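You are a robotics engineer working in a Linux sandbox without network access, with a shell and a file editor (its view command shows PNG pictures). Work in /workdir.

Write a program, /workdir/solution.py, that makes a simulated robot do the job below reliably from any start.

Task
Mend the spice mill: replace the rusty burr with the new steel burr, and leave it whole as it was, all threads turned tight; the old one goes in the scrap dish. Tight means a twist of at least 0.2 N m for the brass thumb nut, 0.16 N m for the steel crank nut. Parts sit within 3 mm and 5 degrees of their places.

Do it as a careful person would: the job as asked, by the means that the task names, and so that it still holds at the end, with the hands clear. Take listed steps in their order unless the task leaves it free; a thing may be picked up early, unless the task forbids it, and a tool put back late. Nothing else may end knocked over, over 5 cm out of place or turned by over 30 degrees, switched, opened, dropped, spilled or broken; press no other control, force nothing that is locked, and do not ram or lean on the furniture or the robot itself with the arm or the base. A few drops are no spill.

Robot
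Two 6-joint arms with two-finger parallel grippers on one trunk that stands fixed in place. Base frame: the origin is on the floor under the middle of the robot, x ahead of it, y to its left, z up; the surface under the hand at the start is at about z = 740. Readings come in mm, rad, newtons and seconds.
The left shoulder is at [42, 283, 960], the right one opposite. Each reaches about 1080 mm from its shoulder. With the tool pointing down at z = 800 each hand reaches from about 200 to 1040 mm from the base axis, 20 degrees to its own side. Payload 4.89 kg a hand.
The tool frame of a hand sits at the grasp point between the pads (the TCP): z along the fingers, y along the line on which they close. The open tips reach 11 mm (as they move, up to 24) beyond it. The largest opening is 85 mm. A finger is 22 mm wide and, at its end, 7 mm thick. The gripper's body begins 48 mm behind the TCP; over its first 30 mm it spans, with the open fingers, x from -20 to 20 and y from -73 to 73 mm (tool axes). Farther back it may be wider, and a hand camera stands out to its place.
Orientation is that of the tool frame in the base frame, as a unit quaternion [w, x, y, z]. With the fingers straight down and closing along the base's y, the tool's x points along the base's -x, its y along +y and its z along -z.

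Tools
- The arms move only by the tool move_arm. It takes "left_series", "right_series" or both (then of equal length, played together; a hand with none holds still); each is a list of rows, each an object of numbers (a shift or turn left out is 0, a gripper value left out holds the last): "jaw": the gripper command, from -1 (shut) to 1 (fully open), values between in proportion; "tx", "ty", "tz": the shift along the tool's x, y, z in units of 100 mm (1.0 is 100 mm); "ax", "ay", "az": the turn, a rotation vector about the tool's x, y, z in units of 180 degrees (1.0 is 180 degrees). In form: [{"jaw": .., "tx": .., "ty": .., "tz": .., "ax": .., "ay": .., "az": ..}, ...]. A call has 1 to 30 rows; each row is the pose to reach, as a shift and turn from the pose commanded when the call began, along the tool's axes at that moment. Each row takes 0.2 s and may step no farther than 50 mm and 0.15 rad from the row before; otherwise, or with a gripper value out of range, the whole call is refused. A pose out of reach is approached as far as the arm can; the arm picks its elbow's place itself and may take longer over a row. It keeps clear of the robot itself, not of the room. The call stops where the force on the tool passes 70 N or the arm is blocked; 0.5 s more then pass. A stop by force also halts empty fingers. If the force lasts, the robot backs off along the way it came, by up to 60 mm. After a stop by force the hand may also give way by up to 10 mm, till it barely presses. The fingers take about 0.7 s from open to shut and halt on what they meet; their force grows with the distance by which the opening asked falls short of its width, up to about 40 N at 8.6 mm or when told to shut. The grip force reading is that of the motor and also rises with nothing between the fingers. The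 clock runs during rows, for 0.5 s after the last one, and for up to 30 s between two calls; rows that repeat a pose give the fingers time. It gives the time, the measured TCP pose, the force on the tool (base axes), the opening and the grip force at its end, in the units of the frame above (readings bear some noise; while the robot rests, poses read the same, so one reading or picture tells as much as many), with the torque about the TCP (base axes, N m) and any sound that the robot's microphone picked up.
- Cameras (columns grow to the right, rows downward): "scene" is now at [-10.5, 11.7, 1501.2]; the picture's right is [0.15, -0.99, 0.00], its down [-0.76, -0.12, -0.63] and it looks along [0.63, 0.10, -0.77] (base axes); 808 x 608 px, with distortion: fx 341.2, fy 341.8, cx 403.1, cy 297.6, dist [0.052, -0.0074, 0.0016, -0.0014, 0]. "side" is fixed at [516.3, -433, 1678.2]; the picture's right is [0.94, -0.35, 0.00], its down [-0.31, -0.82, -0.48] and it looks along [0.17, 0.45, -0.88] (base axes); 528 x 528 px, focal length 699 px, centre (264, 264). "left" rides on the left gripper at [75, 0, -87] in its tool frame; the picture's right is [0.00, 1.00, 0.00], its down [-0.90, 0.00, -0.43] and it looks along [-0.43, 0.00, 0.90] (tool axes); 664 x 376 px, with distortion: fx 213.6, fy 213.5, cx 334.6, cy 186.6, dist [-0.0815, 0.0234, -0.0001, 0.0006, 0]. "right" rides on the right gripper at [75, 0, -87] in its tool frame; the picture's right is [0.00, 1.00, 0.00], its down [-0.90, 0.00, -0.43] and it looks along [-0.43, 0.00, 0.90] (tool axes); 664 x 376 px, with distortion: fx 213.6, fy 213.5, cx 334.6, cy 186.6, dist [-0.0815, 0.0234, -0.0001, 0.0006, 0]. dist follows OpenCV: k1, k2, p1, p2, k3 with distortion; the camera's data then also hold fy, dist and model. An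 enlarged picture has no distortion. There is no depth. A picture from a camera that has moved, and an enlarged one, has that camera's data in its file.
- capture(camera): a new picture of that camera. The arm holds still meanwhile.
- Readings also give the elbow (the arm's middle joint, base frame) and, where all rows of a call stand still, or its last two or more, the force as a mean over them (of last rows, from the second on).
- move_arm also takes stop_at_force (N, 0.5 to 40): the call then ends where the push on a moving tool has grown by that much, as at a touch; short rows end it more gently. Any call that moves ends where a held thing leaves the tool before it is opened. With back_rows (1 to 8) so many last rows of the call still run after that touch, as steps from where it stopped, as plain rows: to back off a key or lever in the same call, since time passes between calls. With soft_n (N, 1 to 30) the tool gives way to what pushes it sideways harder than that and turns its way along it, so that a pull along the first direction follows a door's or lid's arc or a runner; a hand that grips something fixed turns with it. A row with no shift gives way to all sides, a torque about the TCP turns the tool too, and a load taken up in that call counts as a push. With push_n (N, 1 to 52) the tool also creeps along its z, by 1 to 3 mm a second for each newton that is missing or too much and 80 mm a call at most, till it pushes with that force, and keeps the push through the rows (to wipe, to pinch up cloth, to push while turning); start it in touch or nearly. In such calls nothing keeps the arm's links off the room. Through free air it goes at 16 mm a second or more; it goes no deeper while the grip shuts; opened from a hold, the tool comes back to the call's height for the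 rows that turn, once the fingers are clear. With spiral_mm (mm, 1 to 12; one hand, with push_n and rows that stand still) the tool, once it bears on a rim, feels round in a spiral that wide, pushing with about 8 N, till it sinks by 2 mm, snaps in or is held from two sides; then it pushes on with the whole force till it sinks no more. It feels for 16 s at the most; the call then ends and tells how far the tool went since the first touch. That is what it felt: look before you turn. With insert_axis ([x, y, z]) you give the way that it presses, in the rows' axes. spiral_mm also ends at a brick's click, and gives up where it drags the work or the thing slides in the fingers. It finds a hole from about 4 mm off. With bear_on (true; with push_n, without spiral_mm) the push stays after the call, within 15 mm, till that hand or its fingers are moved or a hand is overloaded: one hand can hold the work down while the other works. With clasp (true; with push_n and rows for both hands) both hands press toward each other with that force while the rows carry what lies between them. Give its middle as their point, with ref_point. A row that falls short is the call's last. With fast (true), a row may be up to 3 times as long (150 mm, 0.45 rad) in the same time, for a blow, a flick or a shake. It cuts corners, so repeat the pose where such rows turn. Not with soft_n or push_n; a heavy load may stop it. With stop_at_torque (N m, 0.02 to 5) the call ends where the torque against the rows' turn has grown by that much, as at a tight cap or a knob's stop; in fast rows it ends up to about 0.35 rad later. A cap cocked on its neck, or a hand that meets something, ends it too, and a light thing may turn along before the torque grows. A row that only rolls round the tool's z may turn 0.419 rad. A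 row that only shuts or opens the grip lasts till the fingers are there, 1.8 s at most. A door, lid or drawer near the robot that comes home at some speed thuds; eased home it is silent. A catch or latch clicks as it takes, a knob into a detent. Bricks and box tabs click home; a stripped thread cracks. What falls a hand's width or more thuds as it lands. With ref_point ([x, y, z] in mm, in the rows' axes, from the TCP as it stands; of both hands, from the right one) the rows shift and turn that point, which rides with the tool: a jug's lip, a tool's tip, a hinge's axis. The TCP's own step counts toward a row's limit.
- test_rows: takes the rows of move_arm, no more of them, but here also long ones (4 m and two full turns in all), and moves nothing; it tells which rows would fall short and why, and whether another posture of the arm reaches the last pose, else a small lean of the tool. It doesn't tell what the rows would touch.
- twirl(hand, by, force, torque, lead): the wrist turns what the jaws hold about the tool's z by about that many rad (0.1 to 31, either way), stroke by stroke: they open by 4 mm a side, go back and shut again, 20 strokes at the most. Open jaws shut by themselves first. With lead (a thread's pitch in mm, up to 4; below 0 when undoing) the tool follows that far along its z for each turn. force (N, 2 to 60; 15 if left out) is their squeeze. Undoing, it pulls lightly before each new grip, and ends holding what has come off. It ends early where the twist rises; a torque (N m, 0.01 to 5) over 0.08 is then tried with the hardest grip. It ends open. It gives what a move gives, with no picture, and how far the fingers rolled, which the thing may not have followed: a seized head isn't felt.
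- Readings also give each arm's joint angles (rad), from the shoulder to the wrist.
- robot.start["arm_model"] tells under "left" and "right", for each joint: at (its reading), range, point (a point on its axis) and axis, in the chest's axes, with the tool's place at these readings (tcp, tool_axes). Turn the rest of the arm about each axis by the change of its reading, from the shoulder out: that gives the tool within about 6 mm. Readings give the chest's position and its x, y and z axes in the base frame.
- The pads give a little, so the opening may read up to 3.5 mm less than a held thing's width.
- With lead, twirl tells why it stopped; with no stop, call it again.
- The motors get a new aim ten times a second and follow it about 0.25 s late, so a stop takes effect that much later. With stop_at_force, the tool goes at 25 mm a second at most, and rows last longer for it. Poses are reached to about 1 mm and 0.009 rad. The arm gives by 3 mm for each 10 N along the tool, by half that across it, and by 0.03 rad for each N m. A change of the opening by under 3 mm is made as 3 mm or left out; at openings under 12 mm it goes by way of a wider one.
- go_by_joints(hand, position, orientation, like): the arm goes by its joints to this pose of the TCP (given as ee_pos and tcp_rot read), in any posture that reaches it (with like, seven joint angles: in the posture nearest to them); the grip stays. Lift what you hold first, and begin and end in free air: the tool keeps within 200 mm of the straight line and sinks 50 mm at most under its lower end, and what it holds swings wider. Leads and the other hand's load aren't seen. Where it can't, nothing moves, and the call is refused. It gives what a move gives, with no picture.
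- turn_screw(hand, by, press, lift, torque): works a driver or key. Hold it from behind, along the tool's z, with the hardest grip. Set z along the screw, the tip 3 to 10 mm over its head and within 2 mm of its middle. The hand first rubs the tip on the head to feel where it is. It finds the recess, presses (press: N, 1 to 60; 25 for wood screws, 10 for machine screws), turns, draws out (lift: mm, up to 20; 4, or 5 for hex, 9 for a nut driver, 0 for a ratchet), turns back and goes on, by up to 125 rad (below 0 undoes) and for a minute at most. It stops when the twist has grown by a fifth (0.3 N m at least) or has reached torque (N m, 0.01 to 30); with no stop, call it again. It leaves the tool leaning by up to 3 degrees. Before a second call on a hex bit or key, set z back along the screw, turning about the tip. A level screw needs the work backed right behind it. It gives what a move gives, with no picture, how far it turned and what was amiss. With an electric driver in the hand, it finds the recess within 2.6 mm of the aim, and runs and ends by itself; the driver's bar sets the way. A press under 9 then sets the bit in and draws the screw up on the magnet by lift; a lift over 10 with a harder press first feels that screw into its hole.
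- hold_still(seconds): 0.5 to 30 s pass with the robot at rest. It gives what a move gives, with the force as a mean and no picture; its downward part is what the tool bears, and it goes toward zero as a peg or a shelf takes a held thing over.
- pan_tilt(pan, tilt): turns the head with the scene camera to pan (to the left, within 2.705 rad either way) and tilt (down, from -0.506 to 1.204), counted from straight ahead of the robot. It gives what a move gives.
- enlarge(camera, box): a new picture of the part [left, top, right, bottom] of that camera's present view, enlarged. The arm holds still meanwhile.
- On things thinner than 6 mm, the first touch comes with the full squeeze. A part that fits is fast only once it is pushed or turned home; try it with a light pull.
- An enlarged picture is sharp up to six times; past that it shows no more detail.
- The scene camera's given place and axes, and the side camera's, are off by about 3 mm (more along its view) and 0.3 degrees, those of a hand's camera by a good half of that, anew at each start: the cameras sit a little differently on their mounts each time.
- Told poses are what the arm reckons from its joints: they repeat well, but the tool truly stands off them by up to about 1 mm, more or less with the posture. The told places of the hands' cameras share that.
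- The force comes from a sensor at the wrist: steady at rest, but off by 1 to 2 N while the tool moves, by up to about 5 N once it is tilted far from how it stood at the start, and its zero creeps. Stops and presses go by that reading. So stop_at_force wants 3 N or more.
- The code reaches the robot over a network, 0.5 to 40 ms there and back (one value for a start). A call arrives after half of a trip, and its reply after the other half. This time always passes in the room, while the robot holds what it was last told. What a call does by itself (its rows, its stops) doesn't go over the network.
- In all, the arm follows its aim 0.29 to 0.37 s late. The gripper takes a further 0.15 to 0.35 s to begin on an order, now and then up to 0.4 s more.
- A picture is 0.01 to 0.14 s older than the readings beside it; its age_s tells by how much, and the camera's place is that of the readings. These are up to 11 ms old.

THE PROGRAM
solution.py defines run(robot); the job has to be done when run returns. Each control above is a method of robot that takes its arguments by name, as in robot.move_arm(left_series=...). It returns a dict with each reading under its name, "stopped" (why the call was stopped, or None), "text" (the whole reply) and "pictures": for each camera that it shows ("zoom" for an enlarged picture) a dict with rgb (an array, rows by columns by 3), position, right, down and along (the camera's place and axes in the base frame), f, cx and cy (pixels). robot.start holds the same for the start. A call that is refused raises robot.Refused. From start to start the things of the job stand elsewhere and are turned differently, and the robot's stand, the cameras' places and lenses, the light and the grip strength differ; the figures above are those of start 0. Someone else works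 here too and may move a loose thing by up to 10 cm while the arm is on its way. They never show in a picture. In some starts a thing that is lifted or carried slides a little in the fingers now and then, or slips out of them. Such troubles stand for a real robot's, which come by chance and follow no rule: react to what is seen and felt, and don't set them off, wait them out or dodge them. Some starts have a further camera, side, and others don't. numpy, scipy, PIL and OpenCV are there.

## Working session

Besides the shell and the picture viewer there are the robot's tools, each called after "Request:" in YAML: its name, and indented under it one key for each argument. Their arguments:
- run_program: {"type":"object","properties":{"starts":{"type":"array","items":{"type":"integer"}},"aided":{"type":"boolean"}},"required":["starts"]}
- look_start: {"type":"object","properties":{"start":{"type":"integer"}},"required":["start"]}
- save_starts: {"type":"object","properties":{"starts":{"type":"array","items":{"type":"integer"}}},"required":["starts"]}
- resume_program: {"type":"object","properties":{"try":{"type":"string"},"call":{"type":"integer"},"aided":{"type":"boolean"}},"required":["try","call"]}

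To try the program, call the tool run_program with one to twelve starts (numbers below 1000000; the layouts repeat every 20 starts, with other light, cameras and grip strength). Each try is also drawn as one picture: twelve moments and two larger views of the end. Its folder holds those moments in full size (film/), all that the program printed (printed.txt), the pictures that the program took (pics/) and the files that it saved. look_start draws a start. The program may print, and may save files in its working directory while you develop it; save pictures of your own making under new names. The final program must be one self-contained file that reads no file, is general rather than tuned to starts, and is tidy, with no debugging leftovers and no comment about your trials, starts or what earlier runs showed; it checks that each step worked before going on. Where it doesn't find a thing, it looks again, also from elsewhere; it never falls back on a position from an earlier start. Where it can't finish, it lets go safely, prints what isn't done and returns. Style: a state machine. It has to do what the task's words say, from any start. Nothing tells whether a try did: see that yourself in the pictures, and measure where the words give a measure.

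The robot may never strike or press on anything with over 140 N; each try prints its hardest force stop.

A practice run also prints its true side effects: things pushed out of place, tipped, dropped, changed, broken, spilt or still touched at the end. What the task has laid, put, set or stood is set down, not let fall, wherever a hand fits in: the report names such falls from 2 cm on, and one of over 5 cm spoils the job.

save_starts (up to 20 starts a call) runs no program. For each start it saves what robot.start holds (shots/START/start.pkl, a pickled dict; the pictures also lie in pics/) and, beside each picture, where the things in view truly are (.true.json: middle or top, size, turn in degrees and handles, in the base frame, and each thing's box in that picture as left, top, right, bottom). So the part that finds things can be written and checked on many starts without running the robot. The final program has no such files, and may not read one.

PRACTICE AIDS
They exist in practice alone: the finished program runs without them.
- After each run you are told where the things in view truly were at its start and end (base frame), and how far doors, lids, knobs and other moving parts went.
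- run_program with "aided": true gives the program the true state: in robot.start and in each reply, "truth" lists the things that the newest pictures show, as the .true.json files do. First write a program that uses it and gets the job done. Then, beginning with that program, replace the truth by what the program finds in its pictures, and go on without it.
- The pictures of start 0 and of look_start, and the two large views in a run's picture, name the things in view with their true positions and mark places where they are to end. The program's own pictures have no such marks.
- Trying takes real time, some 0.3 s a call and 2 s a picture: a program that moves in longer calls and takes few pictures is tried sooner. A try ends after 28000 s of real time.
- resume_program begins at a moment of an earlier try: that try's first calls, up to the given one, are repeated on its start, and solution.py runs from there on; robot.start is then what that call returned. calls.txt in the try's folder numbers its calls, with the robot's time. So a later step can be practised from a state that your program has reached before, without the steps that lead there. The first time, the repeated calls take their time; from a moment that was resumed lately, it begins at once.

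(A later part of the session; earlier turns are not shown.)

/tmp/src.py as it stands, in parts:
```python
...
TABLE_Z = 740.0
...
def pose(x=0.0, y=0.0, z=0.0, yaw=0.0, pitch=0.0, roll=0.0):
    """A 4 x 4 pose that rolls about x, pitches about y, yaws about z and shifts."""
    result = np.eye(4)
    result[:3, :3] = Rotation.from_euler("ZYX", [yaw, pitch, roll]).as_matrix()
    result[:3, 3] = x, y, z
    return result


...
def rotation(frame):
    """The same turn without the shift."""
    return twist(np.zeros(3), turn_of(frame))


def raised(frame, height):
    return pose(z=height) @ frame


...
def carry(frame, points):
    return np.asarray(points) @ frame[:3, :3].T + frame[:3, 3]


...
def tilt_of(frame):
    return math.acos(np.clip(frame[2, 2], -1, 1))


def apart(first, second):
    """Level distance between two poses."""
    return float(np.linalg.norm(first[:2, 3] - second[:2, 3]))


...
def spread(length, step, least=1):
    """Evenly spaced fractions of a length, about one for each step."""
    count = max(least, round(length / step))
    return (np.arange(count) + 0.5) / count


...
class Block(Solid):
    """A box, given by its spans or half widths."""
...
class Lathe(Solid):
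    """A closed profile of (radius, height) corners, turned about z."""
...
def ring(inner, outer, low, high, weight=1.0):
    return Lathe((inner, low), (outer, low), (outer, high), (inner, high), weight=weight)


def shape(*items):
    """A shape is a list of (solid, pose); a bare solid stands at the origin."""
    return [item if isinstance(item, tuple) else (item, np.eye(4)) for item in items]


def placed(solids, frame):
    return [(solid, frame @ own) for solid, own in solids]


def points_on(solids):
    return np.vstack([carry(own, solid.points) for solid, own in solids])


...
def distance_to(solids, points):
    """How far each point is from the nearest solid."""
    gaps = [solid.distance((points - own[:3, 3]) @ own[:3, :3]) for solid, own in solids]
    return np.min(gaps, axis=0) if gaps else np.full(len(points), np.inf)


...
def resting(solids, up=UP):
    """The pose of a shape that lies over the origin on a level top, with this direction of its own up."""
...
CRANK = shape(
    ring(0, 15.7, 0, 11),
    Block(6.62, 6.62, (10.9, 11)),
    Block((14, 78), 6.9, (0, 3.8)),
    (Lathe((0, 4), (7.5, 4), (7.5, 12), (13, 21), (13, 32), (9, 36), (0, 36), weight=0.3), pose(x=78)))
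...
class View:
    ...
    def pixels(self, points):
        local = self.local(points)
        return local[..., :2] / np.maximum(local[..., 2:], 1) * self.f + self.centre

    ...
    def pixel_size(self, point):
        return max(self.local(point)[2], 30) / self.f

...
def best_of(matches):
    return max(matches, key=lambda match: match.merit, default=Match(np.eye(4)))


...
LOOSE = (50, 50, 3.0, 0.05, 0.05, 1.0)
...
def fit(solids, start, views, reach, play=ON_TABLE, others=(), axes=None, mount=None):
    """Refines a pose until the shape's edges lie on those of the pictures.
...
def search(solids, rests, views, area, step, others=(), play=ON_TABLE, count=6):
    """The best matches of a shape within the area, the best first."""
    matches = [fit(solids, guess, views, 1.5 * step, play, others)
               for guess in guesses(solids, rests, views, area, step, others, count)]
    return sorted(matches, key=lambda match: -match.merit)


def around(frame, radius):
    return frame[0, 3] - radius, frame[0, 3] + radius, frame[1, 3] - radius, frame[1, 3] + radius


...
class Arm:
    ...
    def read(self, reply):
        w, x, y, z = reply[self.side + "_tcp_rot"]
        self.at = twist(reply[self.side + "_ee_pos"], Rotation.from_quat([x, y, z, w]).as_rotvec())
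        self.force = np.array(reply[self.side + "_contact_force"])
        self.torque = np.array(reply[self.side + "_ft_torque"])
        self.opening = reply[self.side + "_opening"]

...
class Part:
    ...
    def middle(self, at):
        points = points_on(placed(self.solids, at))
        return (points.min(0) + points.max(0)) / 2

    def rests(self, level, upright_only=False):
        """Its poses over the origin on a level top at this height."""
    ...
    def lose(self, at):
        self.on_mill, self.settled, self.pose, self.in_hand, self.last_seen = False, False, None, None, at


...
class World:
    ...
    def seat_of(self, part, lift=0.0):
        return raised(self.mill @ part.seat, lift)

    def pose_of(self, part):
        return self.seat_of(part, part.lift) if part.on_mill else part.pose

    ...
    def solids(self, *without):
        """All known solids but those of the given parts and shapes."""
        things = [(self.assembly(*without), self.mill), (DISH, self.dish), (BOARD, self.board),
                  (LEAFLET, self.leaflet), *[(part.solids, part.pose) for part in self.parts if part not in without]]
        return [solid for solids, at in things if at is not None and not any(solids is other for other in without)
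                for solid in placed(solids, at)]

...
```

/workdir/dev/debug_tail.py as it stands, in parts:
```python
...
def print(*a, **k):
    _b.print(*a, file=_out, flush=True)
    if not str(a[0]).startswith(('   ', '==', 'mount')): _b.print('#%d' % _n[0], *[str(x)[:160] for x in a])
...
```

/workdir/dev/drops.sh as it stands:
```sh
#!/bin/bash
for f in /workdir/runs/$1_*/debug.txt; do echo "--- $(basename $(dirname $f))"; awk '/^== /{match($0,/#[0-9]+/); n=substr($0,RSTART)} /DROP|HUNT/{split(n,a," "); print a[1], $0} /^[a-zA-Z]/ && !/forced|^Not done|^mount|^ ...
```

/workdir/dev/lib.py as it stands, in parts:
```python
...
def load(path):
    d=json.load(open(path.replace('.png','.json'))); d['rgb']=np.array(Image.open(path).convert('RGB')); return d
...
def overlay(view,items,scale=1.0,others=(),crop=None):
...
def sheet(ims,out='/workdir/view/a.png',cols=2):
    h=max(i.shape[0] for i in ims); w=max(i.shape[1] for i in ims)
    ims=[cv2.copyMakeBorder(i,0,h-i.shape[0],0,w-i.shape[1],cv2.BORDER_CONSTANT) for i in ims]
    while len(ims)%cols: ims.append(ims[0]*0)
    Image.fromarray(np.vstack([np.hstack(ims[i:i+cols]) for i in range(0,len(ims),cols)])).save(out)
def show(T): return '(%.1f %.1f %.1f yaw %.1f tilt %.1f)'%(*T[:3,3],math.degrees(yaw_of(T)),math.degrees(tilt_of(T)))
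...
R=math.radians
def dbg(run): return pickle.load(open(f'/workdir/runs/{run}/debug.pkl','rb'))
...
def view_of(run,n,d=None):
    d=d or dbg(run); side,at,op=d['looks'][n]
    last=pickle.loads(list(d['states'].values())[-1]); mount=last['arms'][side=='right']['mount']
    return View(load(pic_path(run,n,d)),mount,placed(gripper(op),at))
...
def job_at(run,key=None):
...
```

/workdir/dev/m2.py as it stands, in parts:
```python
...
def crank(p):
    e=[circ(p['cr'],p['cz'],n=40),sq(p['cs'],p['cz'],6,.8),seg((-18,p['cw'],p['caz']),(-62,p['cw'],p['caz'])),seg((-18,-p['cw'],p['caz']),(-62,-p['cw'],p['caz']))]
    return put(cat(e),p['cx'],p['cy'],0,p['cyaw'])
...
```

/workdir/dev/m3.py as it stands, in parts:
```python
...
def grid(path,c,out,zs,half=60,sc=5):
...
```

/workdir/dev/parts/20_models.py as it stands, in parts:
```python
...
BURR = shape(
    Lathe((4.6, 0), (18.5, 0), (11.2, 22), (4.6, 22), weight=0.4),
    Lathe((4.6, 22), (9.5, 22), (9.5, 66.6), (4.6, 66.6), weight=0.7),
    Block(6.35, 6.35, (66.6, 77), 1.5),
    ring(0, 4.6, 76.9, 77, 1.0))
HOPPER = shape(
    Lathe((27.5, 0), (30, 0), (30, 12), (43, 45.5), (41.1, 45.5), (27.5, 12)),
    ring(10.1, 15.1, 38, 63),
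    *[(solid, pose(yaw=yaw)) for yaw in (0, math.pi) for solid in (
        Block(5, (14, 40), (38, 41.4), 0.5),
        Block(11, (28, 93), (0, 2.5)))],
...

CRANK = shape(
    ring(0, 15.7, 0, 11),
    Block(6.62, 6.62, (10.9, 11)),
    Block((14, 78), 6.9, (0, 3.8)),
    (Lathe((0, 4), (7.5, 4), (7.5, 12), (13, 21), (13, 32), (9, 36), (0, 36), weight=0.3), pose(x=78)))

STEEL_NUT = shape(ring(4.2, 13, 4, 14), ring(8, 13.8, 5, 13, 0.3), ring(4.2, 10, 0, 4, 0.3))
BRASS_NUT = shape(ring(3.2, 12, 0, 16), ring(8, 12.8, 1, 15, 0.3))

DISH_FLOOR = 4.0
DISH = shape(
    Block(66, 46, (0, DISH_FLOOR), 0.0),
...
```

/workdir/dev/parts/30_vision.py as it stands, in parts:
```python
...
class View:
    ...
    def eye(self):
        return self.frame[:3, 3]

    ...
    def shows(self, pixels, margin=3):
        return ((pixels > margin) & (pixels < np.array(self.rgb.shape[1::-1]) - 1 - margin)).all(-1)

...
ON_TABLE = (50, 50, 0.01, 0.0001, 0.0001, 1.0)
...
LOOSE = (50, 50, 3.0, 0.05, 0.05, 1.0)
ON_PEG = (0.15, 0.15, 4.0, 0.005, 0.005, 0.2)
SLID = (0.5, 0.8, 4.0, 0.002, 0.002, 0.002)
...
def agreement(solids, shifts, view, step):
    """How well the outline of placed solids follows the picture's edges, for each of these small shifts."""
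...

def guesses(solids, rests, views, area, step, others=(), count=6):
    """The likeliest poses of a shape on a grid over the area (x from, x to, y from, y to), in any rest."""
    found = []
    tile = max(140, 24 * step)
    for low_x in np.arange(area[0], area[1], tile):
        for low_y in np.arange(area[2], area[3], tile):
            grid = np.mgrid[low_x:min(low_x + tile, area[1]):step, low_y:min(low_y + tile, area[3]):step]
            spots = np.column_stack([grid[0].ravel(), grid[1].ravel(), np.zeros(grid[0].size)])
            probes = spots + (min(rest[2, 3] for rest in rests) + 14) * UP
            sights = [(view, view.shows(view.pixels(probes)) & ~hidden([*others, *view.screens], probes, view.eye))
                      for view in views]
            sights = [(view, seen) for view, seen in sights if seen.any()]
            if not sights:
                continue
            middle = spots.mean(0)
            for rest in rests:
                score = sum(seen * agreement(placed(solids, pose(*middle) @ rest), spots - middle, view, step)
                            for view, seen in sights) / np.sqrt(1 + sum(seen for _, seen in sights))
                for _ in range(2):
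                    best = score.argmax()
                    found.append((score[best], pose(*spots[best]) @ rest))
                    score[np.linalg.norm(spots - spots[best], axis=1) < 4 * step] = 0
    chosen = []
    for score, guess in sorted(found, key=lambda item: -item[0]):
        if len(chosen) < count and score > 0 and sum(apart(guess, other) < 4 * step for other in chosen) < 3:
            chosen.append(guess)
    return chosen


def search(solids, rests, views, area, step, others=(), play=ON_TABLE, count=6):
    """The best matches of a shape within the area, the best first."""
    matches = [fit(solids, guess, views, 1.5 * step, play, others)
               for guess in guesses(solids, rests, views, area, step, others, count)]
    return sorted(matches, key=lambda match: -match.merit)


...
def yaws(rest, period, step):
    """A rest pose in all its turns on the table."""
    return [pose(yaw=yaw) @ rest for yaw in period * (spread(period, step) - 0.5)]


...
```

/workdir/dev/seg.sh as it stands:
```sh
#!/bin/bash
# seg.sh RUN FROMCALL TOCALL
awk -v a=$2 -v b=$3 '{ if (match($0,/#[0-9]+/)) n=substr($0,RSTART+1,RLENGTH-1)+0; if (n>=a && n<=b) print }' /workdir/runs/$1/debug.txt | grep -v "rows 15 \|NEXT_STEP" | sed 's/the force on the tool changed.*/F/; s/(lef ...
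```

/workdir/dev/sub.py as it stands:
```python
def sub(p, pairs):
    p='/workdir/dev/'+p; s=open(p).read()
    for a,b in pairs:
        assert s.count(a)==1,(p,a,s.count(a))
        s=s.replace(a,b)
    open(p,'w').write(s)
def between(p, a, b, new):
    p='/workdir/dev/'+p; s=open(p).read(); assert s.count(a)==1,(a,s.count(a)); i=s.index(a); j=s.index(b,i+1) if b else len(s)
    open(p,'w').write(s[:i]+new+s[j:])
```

View /workdir/view/a.png

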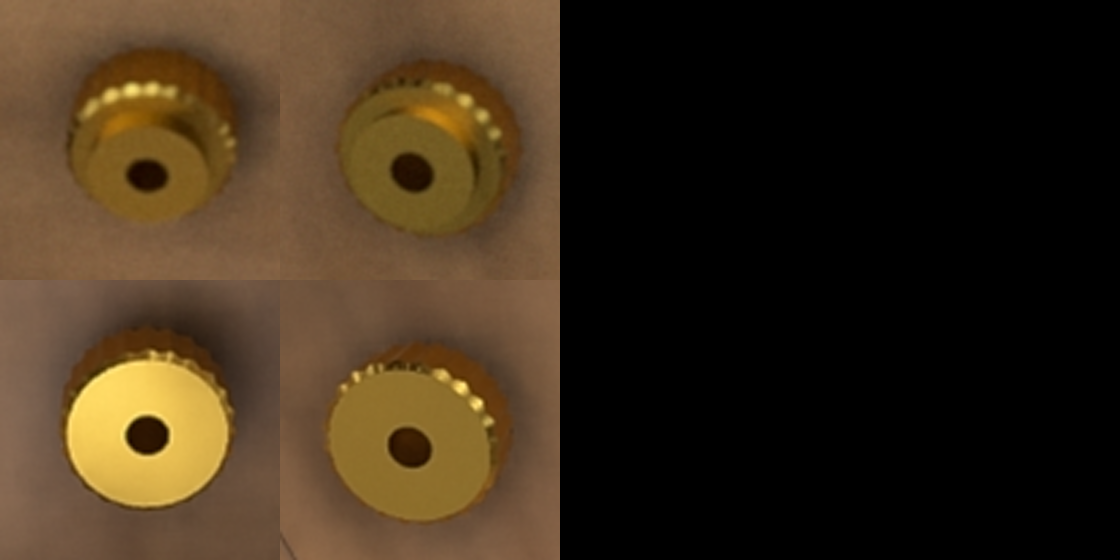

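```bash
cd /workdir; cat > dev/t23.py <<'E'
exec(open('/workdir/dev/lib.py').read())
sets=[]
for run,ns,P,flip in (('020_start4',(157,159,161),(497.5,258.9),1),('020_start6',(108,110,112),(452.5,193.3),0)):
    d=dbg(run); sets.append(([view_of(run,n,d) for n in ns],pose(*P,740+16*flip,roll=math.pi*flip)))
def model(r,h): return shape(ring(3.2,12,h,16),ring(8,12.8,h+1,15,0.3),ring(3.2,r,0,h,0.6))
for h in (3,4,5,6):
    print(h,[ '%.1f: %.2f'%(r,fit(model(r,h),sets[0][1],sets[0][0],2,LOOSE).support) for r in (8,8.5,9,9.5,10)])
m=model(9,4)
for vs,at in sets:
    for a in (at,at@pose(z=16,roll=math.pi)):
        f=fit(m,a,vs,3,LOOSE); print(show(f.pose),'%.2f/%.2f'%(f.support,f.weakest))
E
python3 dev/t23.py; dev/seg.sh 020_start19 106 200 190 | grep "search\|is_twin" | head -12; dev/seg.sh 020_start13 123 175 230 | grep "search\|is_twin\|fit CRANK\|==\|held\|grasp" | head -32
```

```text
3 ['8.0: 0.61', '8.5: 0.64', '9.0: 0.69', '9.5: 0.67', '10.0: 0.64']
4 ['8.0: 0.59', '8.5: 0.63', '9.0: 0.69', '9.5: 0.68', '10.0: 0.62']
5 ['8.0: 0.57', '8.5: 0.60', '9.0: 0.65', '9.5: 0.65', '10.0: 0.59']
6 ['8.0: 0.53', '8.5: 0.55', '9.0: 0.61', '9.5: 0.57', '10.0: 0.52']
(497.4 258.8 756.5 yaw -0.0 tilt 179.6) 0.68/0.68
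(497.4 258.9 736.8 yaw 0.1 tilt 0.1) 0.66/0.64
(452.4 193.4 739.9 yaw 0.3 tilt 0.9) 0.82/0.80
(452.7 193.3 759.5 yaw -1.5 tilt 179.4) 0.57/0.54
   search CRANK 22s ['(499.8 77.5 838.9 y-167.6 t1.4) 0.28/0.27', '(367.7 183.8 840.1 y-91.0 t2.2) 0.29/0.24', '(498.6 81.4 858.4 y179.9 t158.0) 0.27/0.25'] pics [108, 110, 112]
   search CRANK 48s ['(421.3 217.5 750.5 y-11.8 t165.3) 0.34/0.33', '(554.3 318.7 743.7 y-88.3 t3.4) 0.34/0.30', '(559.1 325.3 738.1 y-91.1 t3.4) 0.35/0.28'] pics [114, 116, 118]
   search CRANK 4s ['(411.9 221.0 759.7 y-18.1 t154.3) 0.24/0.22', '(414.1 220.9 754.8 y-11.6 t162.5) 0.22/0.20', '(422.6 221.0 744.3 y-13.9 t3.9) 0.21/0.19'] pics [121, 123, 126]
   is_twin crank (411.9 221.0 759.7 y-18.1 t154.3) [-0.45 -0.45 -0.44] False
   search CRANK 39s ['(232.4 218.0 736.8 y-90.4 t6.0) 0.34/0.17', '(420.0 222.8 751.0 y-12.3 t166.6) 0.26/0.24', '(232.5 209.2 738.4 y-90.5 t5.6) 0.34/0.15'] pics [128, 130, 132]
   search CRANK 33s ['(644.7 121.3 755.0 y-126.4 t163.0) 0.41/0.41', '(647.4 118.8 754.9 y-131.0 t155.1) 0.40/0.38', '(645.0 120.7 754.1 y-128.2 t153.1) 0.36/0.32'] pics [134, 136, 138]
   search CRANK 3s ['(594.6 51.7 755.1 y67.1 t75.4) 0.62/0.42', '(591.4 50.3 757.1 y63.3 t81.4) 0.42/0.24', '(592.3 53.6 755.1 y58.1 t85.9) 0.32/0.31'] pics [141, 143, 145]
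   is_twin crank (594.6 51.7 755.1 y67.1 t75.4) [-0.58 -0.49 -0.33] False
   search CRANK 41s ['(535.0 508.0 754.3 y-156.0 t87.9) 0.36/0.21', '(474.3 468.2 742.5 y23.0 t3.3) 0.34/0.18', '(544.7 498.2 742.6 y-156.8 t2.6) 0.35/0.18'] pics [147, 149, 151]
   search CRANK 50s ['(574.4 -103.3 754.2 y171.9 t88.3) 0.29/0.25', '(508.8 -98.7 746.0 y82.6 t1.9) 0.28/0.25', '(499.3 -94.6 755.6 y-9.8 t162.1) 0.29/0.22'] pics [153, 155, 157]
   search CRANK 41s ['(556.6 676.2 750.3 y36.3 t1.5) 0.28/0.23', '(652.9 603.0 745.5 y176.9 t158.9) 0.26/0.24', '(590.4 439.9 747.8 y114.6 t89.7) 0.30/0.19'] pics [159, 161, 163]
   search CRANK 30s ['(640.2 115.5 758.4 y-123.7 t169.5) 0.34/0.30', '(601.9 48.4 757.9 y55.0 t153.9) 0.32/0.30', '(597.5 50.1 757.4 y50.9 t162.6) 0.31/0.26'] pics [165, 167, 169]
== LOCATE crank #123 306s cpu 157
   fit CRANK (353.7 75.4 907.4 y114.3 t3.2) sup 0.31/0.29 d [-0.77 -0.82 -1.22] dyaw -1.4 pics [125, 127, 129]
   fit CRANK (353.4 76.0 907.2 y109.0 t5.3) sup 0.28/0.26 d [ 2.02 -0.29 -1.43] dyaw 1.8 pics [125, 127, 129]
   fit CRANK (353.6 75.5 907.5 y-56.3 t2.7) sup 0.31/0.28 d [-0.83 -0.79 -1.13] dyaw -0.6 pics [125, 127, 129]
   fit CRANK (362.0 66.8 920.2 y118.1 t6.1) sup 0.27/0.20 d [ 1.6  -0.44 -0.44] dyaw 2.4 pics [125, 127, 129]
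   fit CRANK (353.7 75.1 907.7 y114.2 t0.0) sup 0.30/0.29 d [ 0.06 -0.35  0.35] dyaw -0.2 pics [125, 127, 129]
   search CRANK 21s ['(310.3 149.3 855.7 y-94.2 t157.7) 0.28/0.26', '(395.4 2.0 838.5 y171.9 t0.4) 0.28/0.26', '(310.3 148.4 837.4 y-112.1 t1.7) 0.27/0.26'] pics [125, 127, 129]
   search CRANK 49s ['(468.4 -137.9 747.2 y2.5 t11.3) 0.68/0.57', '(466.6 -137.6 754.5 y5.2 t154.5) 0.71/0.39', '(466.4 -137.2 755.1 y17.1 t153.6) 0.36/0.33'] pics [131, 133, 135]
   fit CRANK (469.9 -137.5 748.7 y5.4 t18.6) sup 0.66/0.56 d [1.51 0.38 1.55] dyaw 2.9 pics [138, 140, 142]
   search CRANK 4s ['(467.8 -137.6 747.3 y0.7 t5.3) 0.53/0.52', '(466.5 -137.8 758.0 y5.4 t167.8) 0.68/0.37', '(467.2 -137.3 746.8 y9.3 t1.9) 0.51/0.49'] pics [138, 140, 142]
   is_twin crank (469.9 -137.5 748.7 y5.4 t18.6) [-0.51 -0.25  0.13] False
   search CRANK 38s ['(467.8 -137.2 748.9 y3.9 t11.3) 0.70/0.62', '(467.7 -137.6 746.9 y1.9 t5.9) 0.63/0.59', '(466.7 -137.7 754.6 y5.7 t164.2) 0.75/0.33'] pics [144, 146, 148]
   fit CRANK (469.9 -137.7 748.8 y5.4 t18.5) sup 0.67/0.57 d [ 2.09 -0.41 -0.11] dyaw 1.5 pics [151, 153, 155]
   search CRANK 4s ['(468.5 -138.1 747.4 y2.6 t9.2) 0.59/0.59', '(468.2 -137.6 747.4 y1.0 t7.0) 0.56/0.54', '(467.3 -137.6 747.1 y9.1 t1.9) 0.52/0.51'] pics [151, 153, 155]
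   is_twin crank (469.9 -137.7 748.8 y5.4 t18.5) [-0.51 -0.25  0.13] False
== APPROACH crank #155 430s cpu 279
   grasp left TABLE (462.0 -137.4 772.5 y5.4 t18.5) w 31 rest tilt 0 place lean 0
   fit CRANK (468.5 -137.4 748.8 y5.5 t18.5) sup 0.74/0.57 d [-1.41  0.29 -0.  ] dyaw 0.1 pics [158]
== PICK crank #160 441s cpu 279
== SET_DOWN crank #163 445s cpu 279
   held crank d [-2.39 -0.01  1.96] turn [-0.03  2.19 -0.07] sup 0.75 pic 165 
   fit CRANK (377.7 -264.4 740.0 y-79.4 t0.0) sup 0.57/0.49 d [-0.78  0.91  0.  ] dyaw -0.9 pics [169]
== APPROACH brass thumb nut #169 454s cpu 280
   grasp left TABLE (311.9 146.3 870.0 y176.0 t0.0) w 26 rest tilt 0 place lean 0
== UNSCREW brass thumb nut #173 462s cpu 280
```

```bash
cd /workdir; python3 - <<'E'
exec(open('/workdir/dev/lib.py').read())
ims=[]
for run,ns,P,at in (('020_start19',(141,143,145),(624,80,756),None),('020_start13',(138,140,142),(508,-134,750),None)):
    d=dbg(run)
    for n in ns:
        v=view_of(run,n,d); P=np.array(P,float); c=v.pixels(P).astype(int); h=int(70/v.pixel_size(P))
        im=cv2.copyMakeBorder(v.rgb,h,h,h,h,cv2.BORDER_CONSTANT)
        ims.append(cv2.resize(im[c[1]:c[1]+2*h,c[0]:c[0]+2*h],(420,420),interpolation=cv2.INTER_CUBIC))
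sheet(ims,cols=3)
E
```

```text
(no output)
```

View /workdir/view/a.png

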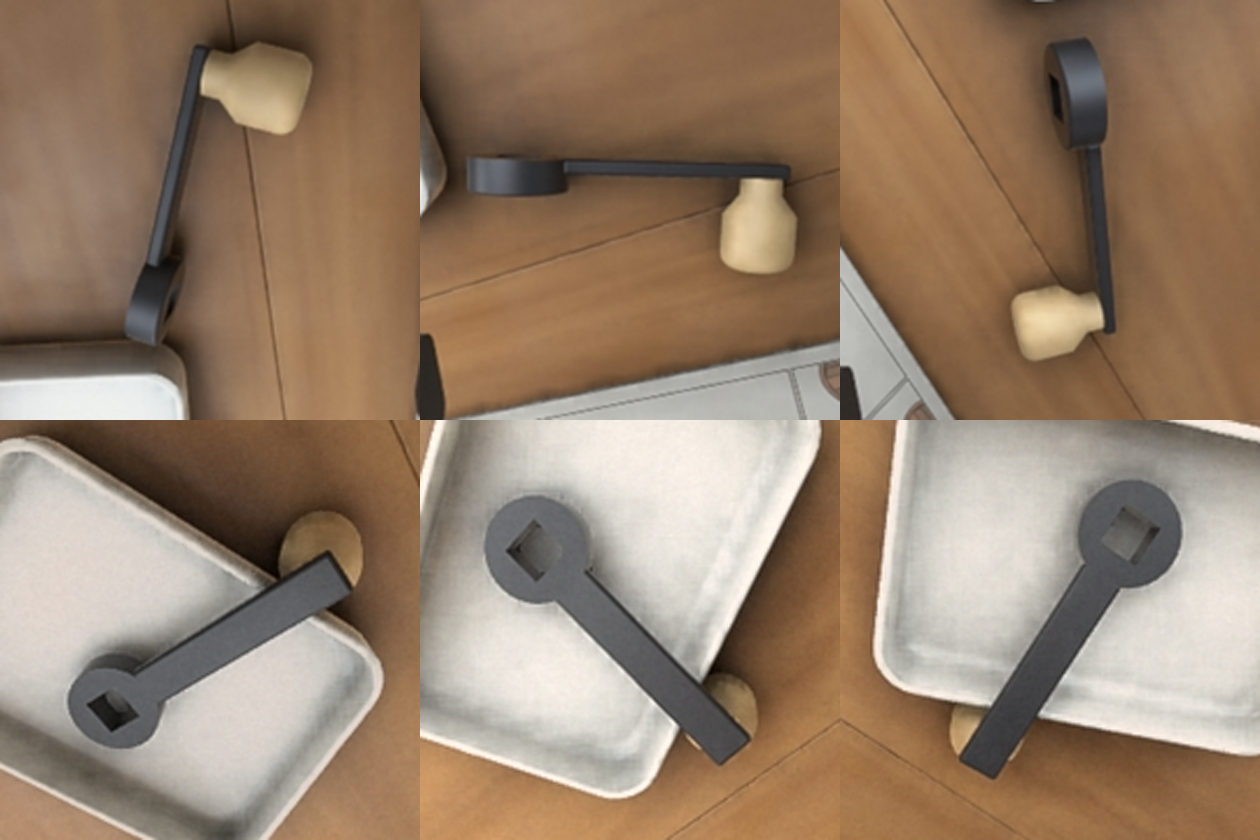

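```bash
cd /workdir; grep -B12 "HUNT crank" runs/020_start{11,2,4,17}/debug.txt | grep "fit CRANK\|search CRANK [0-9]s\|HUNT" | sed 's/.*start//; s/debug.txt//' | cut -c1-75,150-260 | tail -30; cat > dev/t24.py <<'E'
exec(open('/workdir/dev/lib.py').read())
def model(p):
    hr,hh,sq,end,hw,a0,a1,kx,r1,z1,r2,z2,r3,z3,r4,z4=p
    return shape(ring(0,hr,0,hh),Block(sq,sq,(hh-.1,hh)),Block(sq,sq,(0,.1)),Block((14,end),hw,(a0,a1)),(Lathe((0,a1),(r1,a1),(r1,z1),(r2,z2),(r3,z3),(r4,z4),(0,z4),weight=1),pose(x=kx)))
p=np.array([15.7,11,6.62,85,6.9,0,3.8,78,7,12,13,19,13,32,9,36.])
sets=[]
for run,ns,P,ups in (('020_start19',(141,143,145),(624,80,756),None),('020_start13',(138,140,142),(508,-134,750),None)):
    d=dbg(run); job=job_at(run); vs=[view_of(run,n,d) for n in ns]; oth=job.world.solids(job.world.crank)
    ms=search(model(p),job.world.crank.rests(741),vs,around(pose(*P),15),3,oth,(50,50,5,.2,.2,1),12)
    print([(show(m.pose),round(m.support,2),round(m.weakest,2)) for m in ms[:4]]); sets.append([vs,ms[0].pose,oth])
def score(p): return sum(fit(model(p),at,vs,1,(5,5,5,.2,.2,1),o).merit for vs,at,o in sets)/len(sets)/2
best=score(p); print(best)
for st in (1.0,0.5,0.25):
    for i in range(len(p)):
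        for sg in (1,-1):
            while True:
                q=p.copy(); q[i]+=sg*st; s=score(q)
                if s>best+0.001: p,best=q,s
                else: break
    print(p,best,flush=True)
ims=[]
for vs,at,o in sets:
    m=fit(model(p),at,vs,1,(5,5,5,.2,.2,1),o); print(show(m.pose),m.support,m.weakest,m.pose[2,:3])
    for v in vs[:2]:
        ims.append(overlay(v,[placed(model(p),m.pose)],1.7,o,crop=(carry(m.pose,(38,0,10)),210)))
sheet(ims,cols=2)
E
python3 dev/t24.py
```

```text
2/-   search CRANK 4s ['(316.9 250.1 739.1 y8.2 t1.0) 0.77/0.72', '(316.9 24'] pics [523, 525, 527]
2/-   fit CRANK (316.8 250.0 739.2 y8.2 t0.0) sup 0.77/0.71 d [-0.06 -0.12 
2/:   HUNT crank 44s (316.8 250.0 740.0 y8.2 t0.0) middle [354. 254. 758.] 
4/-   fit CRANK (511.3 101.6 914.9 y32.1 t17.3) sup 0.63/0.62 d [-1.71 -1.2
4/-   fit CRANK (511.3 101.6 915.0 y32.1 t17.4) sup 0.63/0.62 d [-1.75 -1.2
4/-   fit CRANK (512.0 102.4 915.5 y117.0 t10.5) sup 0.40/0.32 d [-1.07 -0.
4/-   fit CRANK (505.0 92.4 910.3 y38.3 t5.7) sup 0.28/0.25 d [ 0.98 -1.36 
4/-   fit CRANK (505.4 95.1 912.8 y29.5 t5.4) sup 0.22/0.17 d [ 1.39  1.25 
4/-   fit CRANK (503.9 95.9 912.0 y29.4 t1.4) sup 0.23/0.19 d [-0.16  2.06 
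4/:   HUNT crank 7s (511.3 101.6 915.0 y32.1 t17.4) middle [545. 123. 911.]
4/-   fit CRANK (512.1 101.7 906.7 y133.4 t4.4) sup 0.29/0.27 d [-0.7  -1.1
4/-   fit CRANK (512.0 101.6 907.2 y-65.6 t1.4) sup 0.29/0.25 d [-0.85  1.7
4/-   fit CRANK (512.0 101.9 906.0 y114.1 t3.9) sup 0.29/0.26 d [-0.81 -0.8
4/-   fit CRANK (502.6 108.9 913.0 y-48.1 t2.2) sup 0.21/0.19 d [-1.16  0.1
4/-   fit CRANK (512.1 101.8 905.1 y133.9 t0.0) sup 0.27/0.26 d [-0.05  0.0
4/-   fit CRANK (661.8 78.6 739.5 y92.6 t0.3) sup 0.77/0.75 d [ 0.74 -0.96 
4/-   search CRANK 6s ['(661.8 78.6 739.5 y92.7 t0.4) 0.77/0.75', '(661.7 7'] pics [120, 122, 124]
4/-   fit CRANK (661.7 78.5 739.5 y92.6 t0.0) sup 0.77/0.74 d [-0.02 -0.04 
4/:   HUNT crank 74s (661.7 78.5 740.0 y92.6 t0.0) middle [661. 116. 758.] 
17/-   fit CRANK (424.4 84.7 910.3 y131.6 t3.9) sup 0.31/0.30 d [1.62 0.07 
17/-   fit CRANK (431.7 76.8 912.9 y132.4 t6.9) sup 0.26/0.24 d [-0.08  1.1
17/-   fit CRANK (424.8 83.8 907.0 y-36.9 t0.0) sup 0.33/0.32 d [ 0.31 -0.1
17/-   fit CRANK (379.5 275.1 757.7 y-57.0 t169.6) sup 0.32/0.29 d [-1.24  
17/-   search CRANK 5s ['(424.5 204.4 756.9 y116.3 t149.9) 0.34/0.33', '(39) 0.31/0.29'] pics [370, 372, 374]
17/-   fit CRANK (380.3 277.3 750.8 y-59.1 t161.2) sup 0.28/0.27 d [ 0.39 -
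17/-   search CRANK 5s ['(426.7 206.6 755.5 y110.9 t90.2) 0.68/0.59', '(395) 0.28/0.27'] pics [383, 385, 387]
17/:   HUNT crank 116s (426.7 206.6 755.5 y110.9 t90.2) middle [397. 236. 7
17/-   fit CRANK (426.0 239.1 758.4 y152.3 t151.4) sup 0.30/0.21 d [-0.76  
17/-   search CRANK 3s ['(427.6 241.0 754.6 y144.9 t75.6) 0.73/0.57', '(427 0.48/0.46'] pics [415, 417, 419]
17/:   HUNT crank 80s (427.6 241.0 754.6 y144.9 t75.6) middle [388. 255. 75
[('(595.8 53.8 753.6 yaw 67.5 tilt 74.7)', np.float64(0.59), np.float64(0.54)), ('(594.2 54.7 752.7 yaw 67.1 tilt 84.6)', np.float64(0.52), np.float64(0.52)), ('(601.1 49.7 751.8 yaw 73.3 tilt 88.1)', np.float64(0.39), np.float64(0.36)), ('(591.2 57.4 753.9 yaw 63.1 tilt 71.5)', np.float64(0.35), np.float64(0.32))]
[('(466.7 -137.6 758.0 yaw 5.3 tilt 167.3)', np.float64(0.69), np.float64(0.51)), ('(466.8 -137.7 758.0 yaw 4.9 tilt 165.2)', np.float64(0.67), np.float64(0.52)), ('(466.7 -137.6 757.9 yaw 5.3 tilt 167.0)', np.float64(0.69), np.float64(0.51)), ('(555.6 -135.3 757.0 yaw 177.9 tilt 167.1)', np.float64(0.36), np.float64(0.23))]
0.5832814643862441
[15.7  10.    6.62 88.    6.9   0.    4.8  80.    7.   11.   13.   19.   13.   32.    9.   36.  ] 0.7026440433244867
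[15.7  11.    6.62 88.    6.4   0.    4.8  80.    7.   10.5  13.   19.   12.5  31.5   9.   36.  ] 0.7336299618271211
[15.7  11.    6.62 87.75  6.4   0.    4.8  80.    7.   10.5  13.   19.   12.5  31.5   9.   36.  ] 0.7366184120348458
(594.8 51.9 755.0 yaw 67.7 tilt 74.8) 0.6871975160302899 0.6671668872768632 [-0.1   0.96  0.26]
(466.5 -137.8 758.1 yaw 5.2 tilt 166.5) 0.7983457451875065 0.7937634996447236 [ 0.23 -0.01 -0.97]
```

View /workdir/view/a.png

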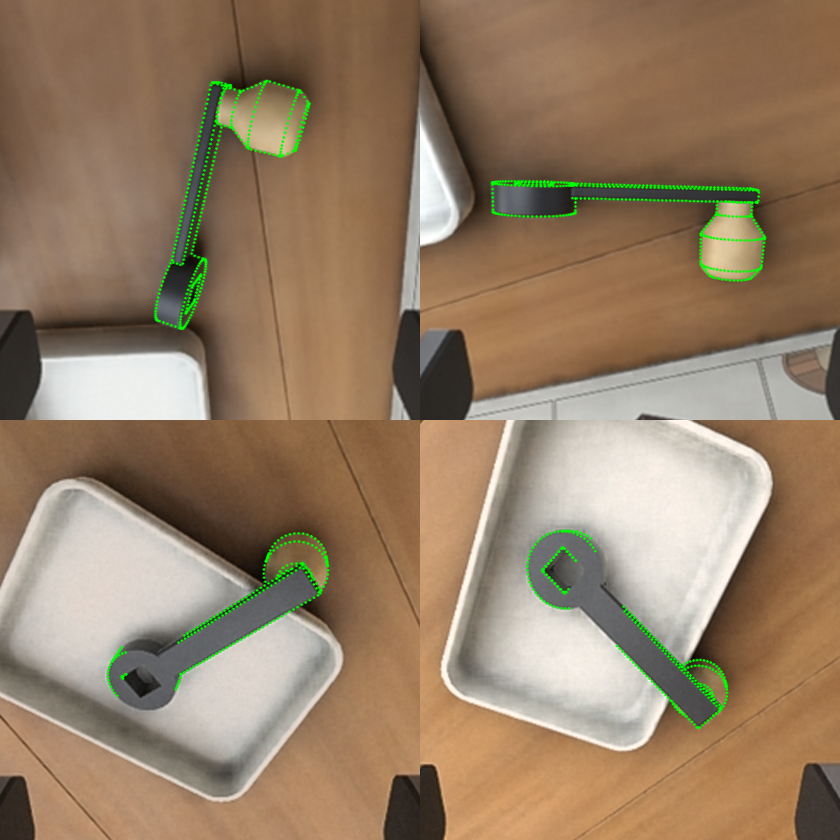

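```bash
cd /workdir; cat > dev/mkset.py <<'E'
# dataset of hunts: (run, state key, part index, true centre, true tilt, [triples])
exec(open('/workdir/dev/lib.py').read())
import re,ast
out=[]
for f in sorted(glob.glob('/workdir/runs/%s_*/debug.txt'%sys.argv[1])):
    run=f.split('/')[-2]; trip=[]; state=None; d=dbg(run)
    for l in open(f):
        m=re.match(r'== (\w+) .*#(\d+)',l)
        if m: state=(int(m[2]),m[1]); trip=[]
        m=re.search(r'pics \[(.*)\]',l)
        if m and state[1]=='LOCATE':
            p=[int(x) for x in m[1].split(',') if x.strip()]
            if len(p)>1 and p not in trip: trip.append(p)
        if 'HUNT' in l and state[1]=='LOCATE':
            T=ast.literal_eval(l.split('TRUE ')[1]); job=job_at(run,state); w=job.world
            known=[p.middle(w.pose_of(p)) for p in w.parts if p is not job.part and not p.lost and p.in_hand is None]
            T=[t for t in T if t[2]>700 and (len(T)==1 or all(np.linalg.norm(k-t[:3])>8 for k in known))]
            if T: out.append((run,state,np.array(T[0][:3],float),int(T[0][3].split('t')[1]),trip))
pickle.dump(out,open('/workdir/dev/set%s.pkl'%sys.argv[1],'wb')); print(len(out))
E
python3 dev/mkset.py 020; cat > dev/t25.py <<'E'
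exec(open('/workdir/dev/lib.py').read())
def model(p):
    hr,hh,sq,end,hw,a0,a1,kx,r1,z1,r2,z2,r3,z3,r4,z4=p
    return shape(ring(0,hr,0,hh),Block(sq,sq,(hh-.1,hh)),Block(sq,sq,(0,.1)),Block((14,end),hw,(a0,a1)),(Lathe((0,a1),(r1,a1),(r1,z1),(r2,z2),(r3,z3),(r4,z4),(0,z4),weight=.5),pose(x=kx)))
p=np.array([15.7,11,6.62,87.75,6.4,0,4.8,80,7,10.5,13,19,12.5,31.5,9,36.]); P=(5,5,5,.2,.2,1)
sets=[]
for run,ns,at in (('020_start19',(141,143,145),pose(594.8,51.9,755)@pose(yaw=R(67.7))@rotation(resting(CRANK,(-0.1,0.96,0.26)))),('020_start13',(138,140,142),pose(466.5,-137.8,758.1,R(5.2),R(-13.5),math.pi)),('020_start2',(523,525,527),pose(316.8,250,740,R(8.2))),('020_start4',(120,122,124),pose(661.7,78.5,740,R(92.6))),('020_start8',(5,7,9,11),None)):
    d=dbg(run); job=job_at(run,list(d['states'])[1]); w=job.world
    if at is None: ns=sorted(d['looks'])[:4]; at=w.seat_of(w.crank); oth=w.solids(w.crank)
    else: oth=[]
    vs=[view_of(run,n,d) for n in ns]
    m=best_of(fit(model(p),at@pose(yaw=y),vs,4,P,oth) for y in (0,.1,-.1)); o=fit(CRANK,m.pose,vs,2,P,oth); print(run,show(m.pose),'%.2f/%.2f'%(m.support,m.weakest),'old',show(o.pose),'%.2f/%.2f'%(o.support,o.weakest))
    sets.append([vs,m.pose,oth])
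def score(p): return sum(fit(model(p),at,vs,1,P,o).merit for vs,at,o in sets)/len(sets)/2
best=score(p); print(best)
for st in (0.5,0.25):
    for i in range(len(p)):
        for sg in (1,-1):
            while True:
                q=p.copy(); q[i]+=sg*st; s=score(q)
                if s>best+0.001: p,best=q,s
                else: break
    print(p,best,flush=True)
for vs,at,o in sets:
    m=fit(model(p),at,vs,1,P,o); print(show(m.pose),'%.2f/%.2f'%(m.support,m.weakest))
E
python3 dev/t25.py
```

```text
48
020_start19 (594.4 51.4 755.8 yaw 71.0 tilt 76.1) 0.41/0.40 old (594.5 51.6 755.6 yaw 70.4 tilt 75.1) 0.51/0.45
020_start13 (466.6 -137.8 758.3 yaw 5.2 tilt 166.8) 0.75/0.66 old (466.5 -137.7 758.1 yaw 5.4 tilt 167.9) 0.67/0.37
020_start2 (317.0 250.1 739.2 yaw 8.3 tilt 1.3) 0.76/0.74 old (316.9 250.2 739.1 yaw 8.0 tilt 1.5) 0.77/0.71
020_start4 (661.8 78.7 739.5 yaw 92.6 tilt 0.6) 0.75/0.74 old (661.8 78.6 739.5 yaw 92.6 tilt 0.4) 0.77/0.75
020_start8 (601.7 231.5 907.8 yaw -143.0 tilt 1.6) 0.65/0.57 old (601.7 231.5 907.8 yaw -143.0 tilt 1.1) 0.68/0.49
0.6451203667287102
[15.7  11.    6.62 87.75  6.9   1.    3.3  80.5   7.   10.5  13.   19.   12.5  31.5  10.   36.  ] 0.6834100742056148
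[15.7  11.    6.62 88.    7.15  1.    3.3  80.5   7.   10.5  13.   19.   12.5  31.5  10.   36.  ] 0.6906966260133484
(594.3 51.5 755.6 yaw 70.0 tilt 75.5) 0.48/0.47
(466.6 -137.7 758.3 yaw 5.4 tilt 167.2) 0.78/0.74
(316.9 250.0 739.1 yaw 8.2 tilt 0.7) 0.82/0.77
(661.7 78.6 739.3 yaw 92.7 tilt 0.6) 0.79/0.76
(601.9 231.6 907.9 yaw -142.9 tilt 1.8) 0.72/0.59
```

```bash
cd /workdir; python3 - <<'E'
exec(open('/workdir/dev/sub.py').read())
between('parts/20_models.py','CRANK = shape(','DISH_FLOOR =','''CRANK = shape(
    ring(0, 15.7, 0, 11),
    Block(6.62, 6.62, (0, 0.1)),
    Block(6.62, 6.62, (10.9, 11)),
    Block((14, 87.7), 6.8, (0.3, 4.1)),
    (Lathe((0, 4), (7, 4), (7, 10.5), (13, 19), (12.5, 31.5), (9.5, 36), (0, 36), weight=0.4), pose(x=80)))

STEEL_NUT = shape(ring(4.2, 13, 4, 14), ring(8, 13.8, 5, 13, 0.3), ring(4.2, 10, 0, 4, 0.6))
BRASS_NUT = shape(ring(3.2, 12, 3.6, 16), ring(8, 12.8, 4.6, 15, 0.3), ring(3.2, 9.1, 0, 3.6, 0.6))

''')
sub('parts/30_vision.py',[
('''def guesses(solids, rests, views, area, step, others=(), count=6):
    """The likeliest poses of a shape on a grid over the area (x from, x to, y from, y to), in any rest."""
''','''def guesses(solids, rests, views, area, step, others=(), count=6, height=0.0):
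    """The likeliest poses of a shape on a grid over the area (x from, x to, y from, y to), in any rest.

    It may lie higher than its rests by up to the given height.
    """
'''),
('''            grid = np.mgrid[low_x:min(low_x + tile, area[1]):step, low_y:min(low_y + tile, area[3]):step]
            spots = np.column_stack([grid[0].ravel(), grid[1].ravel(), np.zeros(grid[0].size)])
''','''            spots = np.mgrid[low_x:min(low_x + tile, area[1]):step, low_y:min(low_y + tile, area[3]):step,
                             0:height + 1:step].reshape(3, -1).T
'''),
('''def search(solids, rests, views, area, step, others=(), play=ON_TABLE, count=6):''','''def search(solids, rests, views, area, step, others=(), play=ON_TABLE, count=6, height=0.0):'''),
("guesses(solids, rests, views, area, step, others, count)]","guesses(solids, rests, views, area, step, others, count, height)]"),
("ON_PEG = (0.15","FREE = (50, 50, 50, 0.5, 0.5, 0.5)\nON_PEG = (0.15"),
])
E
cat > dev/t26.py <<'E'
exec(open('/workdir/dev/lib.py').read())
CORES={'crank':shape(ring(7.3,15.7,0,11)),'hopper':HOPPER[:2],'rusty burr':BURR[:2],'steel burr':BURR[:2]}
def search_freely(part,views,area,level,height,step,others,count=10):
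    core=CORES.get(part.name,part.solids); P=points_on(core); centre=(P.min(0)+P.max(0))/2; size=np.linalg.norm(P-centre,axis=1).max()
    turn=math.pi/2/max(3,round(size/6.5))
    rests=[rest for pitch in np.arange(0,math.pi+.01,turn) for rest in yaws(raised(resting(core,(math.sin(pitch),0,math.cos(pitch))),level),math.tau,turn/max(math.sin(pitch),1e-3))]
    t=time.time(); ms=search(core,rests,views,area,step,others,FREE,count,height); T[0]=time.time()-t
    out=[]; T[1]=ms
    for m in ms:
        if m.weakest<0.25 or distance_to(others,carry(m.pose,[centre]))[0]<4.5: continue
        spins=[spin for flip in (0,math.pi) for spin in [m.pose@pose(*centre,yaw,flip)@pose(*-centre) for yaw in part.period*spread(part.period,0.15)]]
        sc=[sum(agreement(placed(part.solids,s),np.zeros((1,3)),v,step)[0] for v in views) for s in spins]
        out+= [fit(part.solids,spins[k],views,1.5*step,FREE,others) for k in np.argsort(sc)[-2:]]
    return sorted(out,key=lambda m:-m.merit),centre
T=[0,0]
if __name__=='__main__':
  S=pickle.load(open('dev/set020.pkl','rb')); names=sys.argv[2].split(',')
  for i,(run,state,c,tilt,trips) in enumerate(S):
    if i%2!=int(sys.argv[1]): continue
    d=dbg(run); job=job_at(run,state); part=job.part; w=job.world; part.lose(None)
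    if not any(n in part.name for n in names): continue
    onmill=c[2]>835; done=0
    for p in trips:
        at=d['looks'][p[0]][1]; vs=[view_of(run,n,d) for n in p]; f=vs[0].f
        if at[2,3]<990 or sum(v.shows(v.pixels(c)) for v in vs)<2: continue
        mill_view=abs(at[2,3]-1030)<5 and apart(at,w.mill)<70
        if onmill!=mill_view or (not onmill and np.abs(at[:2,3]-c[:2]).max()>170): continue
        t=time.time()
        ms,centre=search_freely(part,vs,*((around(w.mill,105),TABLE_Z+100,90) if onmill else (around(at,170),TABLE_Z,20)),4+part.radius/40,w.solids())
        ok=lambda m: np.linalg.norm(carry(m.pose,part.middle(np.eye(4)))-c)<7 and abs(math.degrees(tilt_of(m.pose))-tilt)<15
        print(i,run[-2:],part.name[:9],p[0],'M' if onmill else 'T','t%d'%tilt,'%.0f+%.0fs'%(T[0],time.time()-t-T[0]),' '.join('%s%.2f'%('*' if ok(m) else 'o' if np.linalg.norm(part.middle(m.pose)-c)<20 else '',m.weakest) for m in ms[:6]),flush=True)
        done+=1
        if done==2: break
E
export OMP_NUM_THREADS=1 OPENBLAS_NUM_THREADS=1; (timeout 560 python3 dev/t26.py 0 crank > /tmp/a.txt 2>&1 & timeout 560 python3 dev/t26.py 1 crank > /tmp/b.txt 2>&1; wait); sort -n /tmp/a.txt /tmp/b.txt
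```

```text
0 11 steel cra 54 T t0 14+1s o0.77 o0.77 o0.77 o0.77 o0.77 o0.61
1 11 crank 82 T t75 7+4s *0.70 *0.70 0.28 0.28 0.25 0.23
4 13 steel cra 52 M t0 19+0s *0.61 o0.43
5 13 steel cra 69 M t0 18+1s *0.77 *0.74 0.63 0.61 o0.61 o0.60
5 13 steel cra 81 M t0 19+1s *0.75 *0.75 0.68 0.68 0.64 o0.60
6 13 crank 131 T t167 5+7s *0.61 *0.61 *0.61 0.54 0.54 0.54
6 13 crank 144 T t167 5+4s *0.60 *0.60 *0.60 0.59 0.59 0.59
13 14 steel cra 52 M t3 20+1s *0.62 *0.62 *0.62 *0.60 o0.48 o0.48
14 16 steel cra 53 M t1 18+1s *0.64 *0.63 *0.61 o0.47 o0.46 o0.46
15 17 steel cra 59 T t0 14+2s *0.80 *0.79 *0.79 o0.62 o0.62 o0.62
19 17 crank 363 T t90 7+8s o0.38 o0.38 o0.34 o0.32 o0.30 0.32
19 17 crank 376 T t90 7+9s *0.65 *0.65 *0.65 *0.65 0.27 o0.25
20 17 crank 402 T t75 6+6s *0.68 *0.68 o0.48 o0.47 o0.44 o0.44
20 17 crank 408 T t75 5+4s *0.71 *0.71 *0.71 *0.71 *0.70 *0.70
21 19 steel cra 57 M t180 19+1s o0.69 o0.68 o0.65 *0.64 *0.64 *0.62
22 19 steel cra 83 T t90 16+2s *0.42 o0.42 o0.42 o0.41 o0.40 o0.40
23 19 crank 134 T t75 6+6s 0.31 0.30 0.27 0.26 0.22 0.24
23 19 crank 165 T t75 4+7s *0.71 *0.71 *0.48 *0.45 0.43 o0.36
24 t2 steel cra 59 T t180 14+1s o0.68 o0.67 o0.67 *0.61 *0.59 *0.59
25 t2 crank 97 T t0 5+8s *0.74 *0.74 *0.74 0.66 0.65 0.65
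29 t2 crank 410 T t0 6+7s *0.78 *0.78 *0.78 *0.78 0.64 0.64
29 t2 crank 416 T t0 5+6s *0.67 *0.67 0.53 0.53 o0.33 0.30
30 t2 crank 474 T t90 6+8s *0.63 *0.63 *0.63 *0.63 *0.63 *0.63
30 t2 crank 487 T t90 6+6s 0.27 0.27 0.23 0.23 0.24 0.24
31 t2 crank 516 T t0 6+4s *0.74 *0.73 *0.73 *0.73 *0.73 0.58
32 t2 steel cra 575 T t90 13+1s o0.42 o0.39 o0.40 o0.39 o0.37 o0.36
32 t2 steel cra 588 T t90 10+1s o0.39 o0.39 o0.31 o0.32 o0.29 o0.30
33 t4 steel cra 66 T t180 14+2s o0.69 o0.59 o0.58 o0.57 *0.56 *0.56
34 t4 crank 91 M t20 7+0s 
35 t4 crank 113 T t0 6+11s *0.72 *0.72 *0.72 *0.72 0.49 o0.29
45 t8 crank 66 M t58 9+7s *0.61 *0.61 0.48 0.48 0.45 0.38
46 t9 steel cra 54 T t180 10+1s o0.70 o0.69 o0.68 *0.64 *0.64 *0.62
47 t9 crank 78 M t58 7+6s *0.70 *0.70 o0.56 o0.56 0.42 0.36
```

```bash
cd /workdir; cat > dev/t27.py <<'E'
exec(open('/workdir/dev/lib.py').read())
S=pickle.load(open('dev/set020.pkl','rb'))
def close_sets(name):
    for i,(run,state,c,tilt,trips) in enumerate(S):
        job=job_at(run,state)
        if name not in job.part.name: continue
        d=dbg(run); ps=[p for p in trips if d['looks'][p[0]][1][2,3]<c[2]+150 and np.linalg.norm(d['looks'][p[0]][1][:2,3]-c[:2])<70]
        if ps: job.part.lose(None); yield i,run,job,c,tilt,[view_of(run,n,d) for n in ps[-1]]
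if __name__=='__main__':
    ims=[]
    for i,run,job,c,tilt,vs in close_sets('steel crank'):
        print(i,run,c,tilt)
        if i in (0,22,24,32):
            for v in vs[:3]:
                p=v.pixels(c).astype(int); h=int(22/v.pixel_size(c)); im=cv2.copyMakeBorder(v.rgb,h,h,h,h,cv2.BORDER_CONSTANT)
                ims.append(cv2.resize(im[p[1]:p[1]+2*h,p[0]:p[0]+2*h],(230,230),interpolation=cv2.INTER_CUBIC))
    sheet(ims,cols=6)
E
python3 dev/t27.py
```

```text
0 020_start11 [653. 223. 747.] 0
4 020_start13 [368.  77. 934.] 0
5 020_start13 [359.  16. 849.] 0
13 020_start14 [397. 208. 895.] 3
14 020_start16 [533. -27. 891.] 1
15 020_start17 [558. 115. 747.] 0
21 020_start19 [492. 165. 849.] 180
22 020_start19 [400. -74. 754.] 90
24 020_start2 [593.  59. 747.] 180
32 020_start2 [580.  77. 754.] 90
33 020_start4 [722. 297. 747.] 180
46 020_start9 [689.  79. 747.] 180
```

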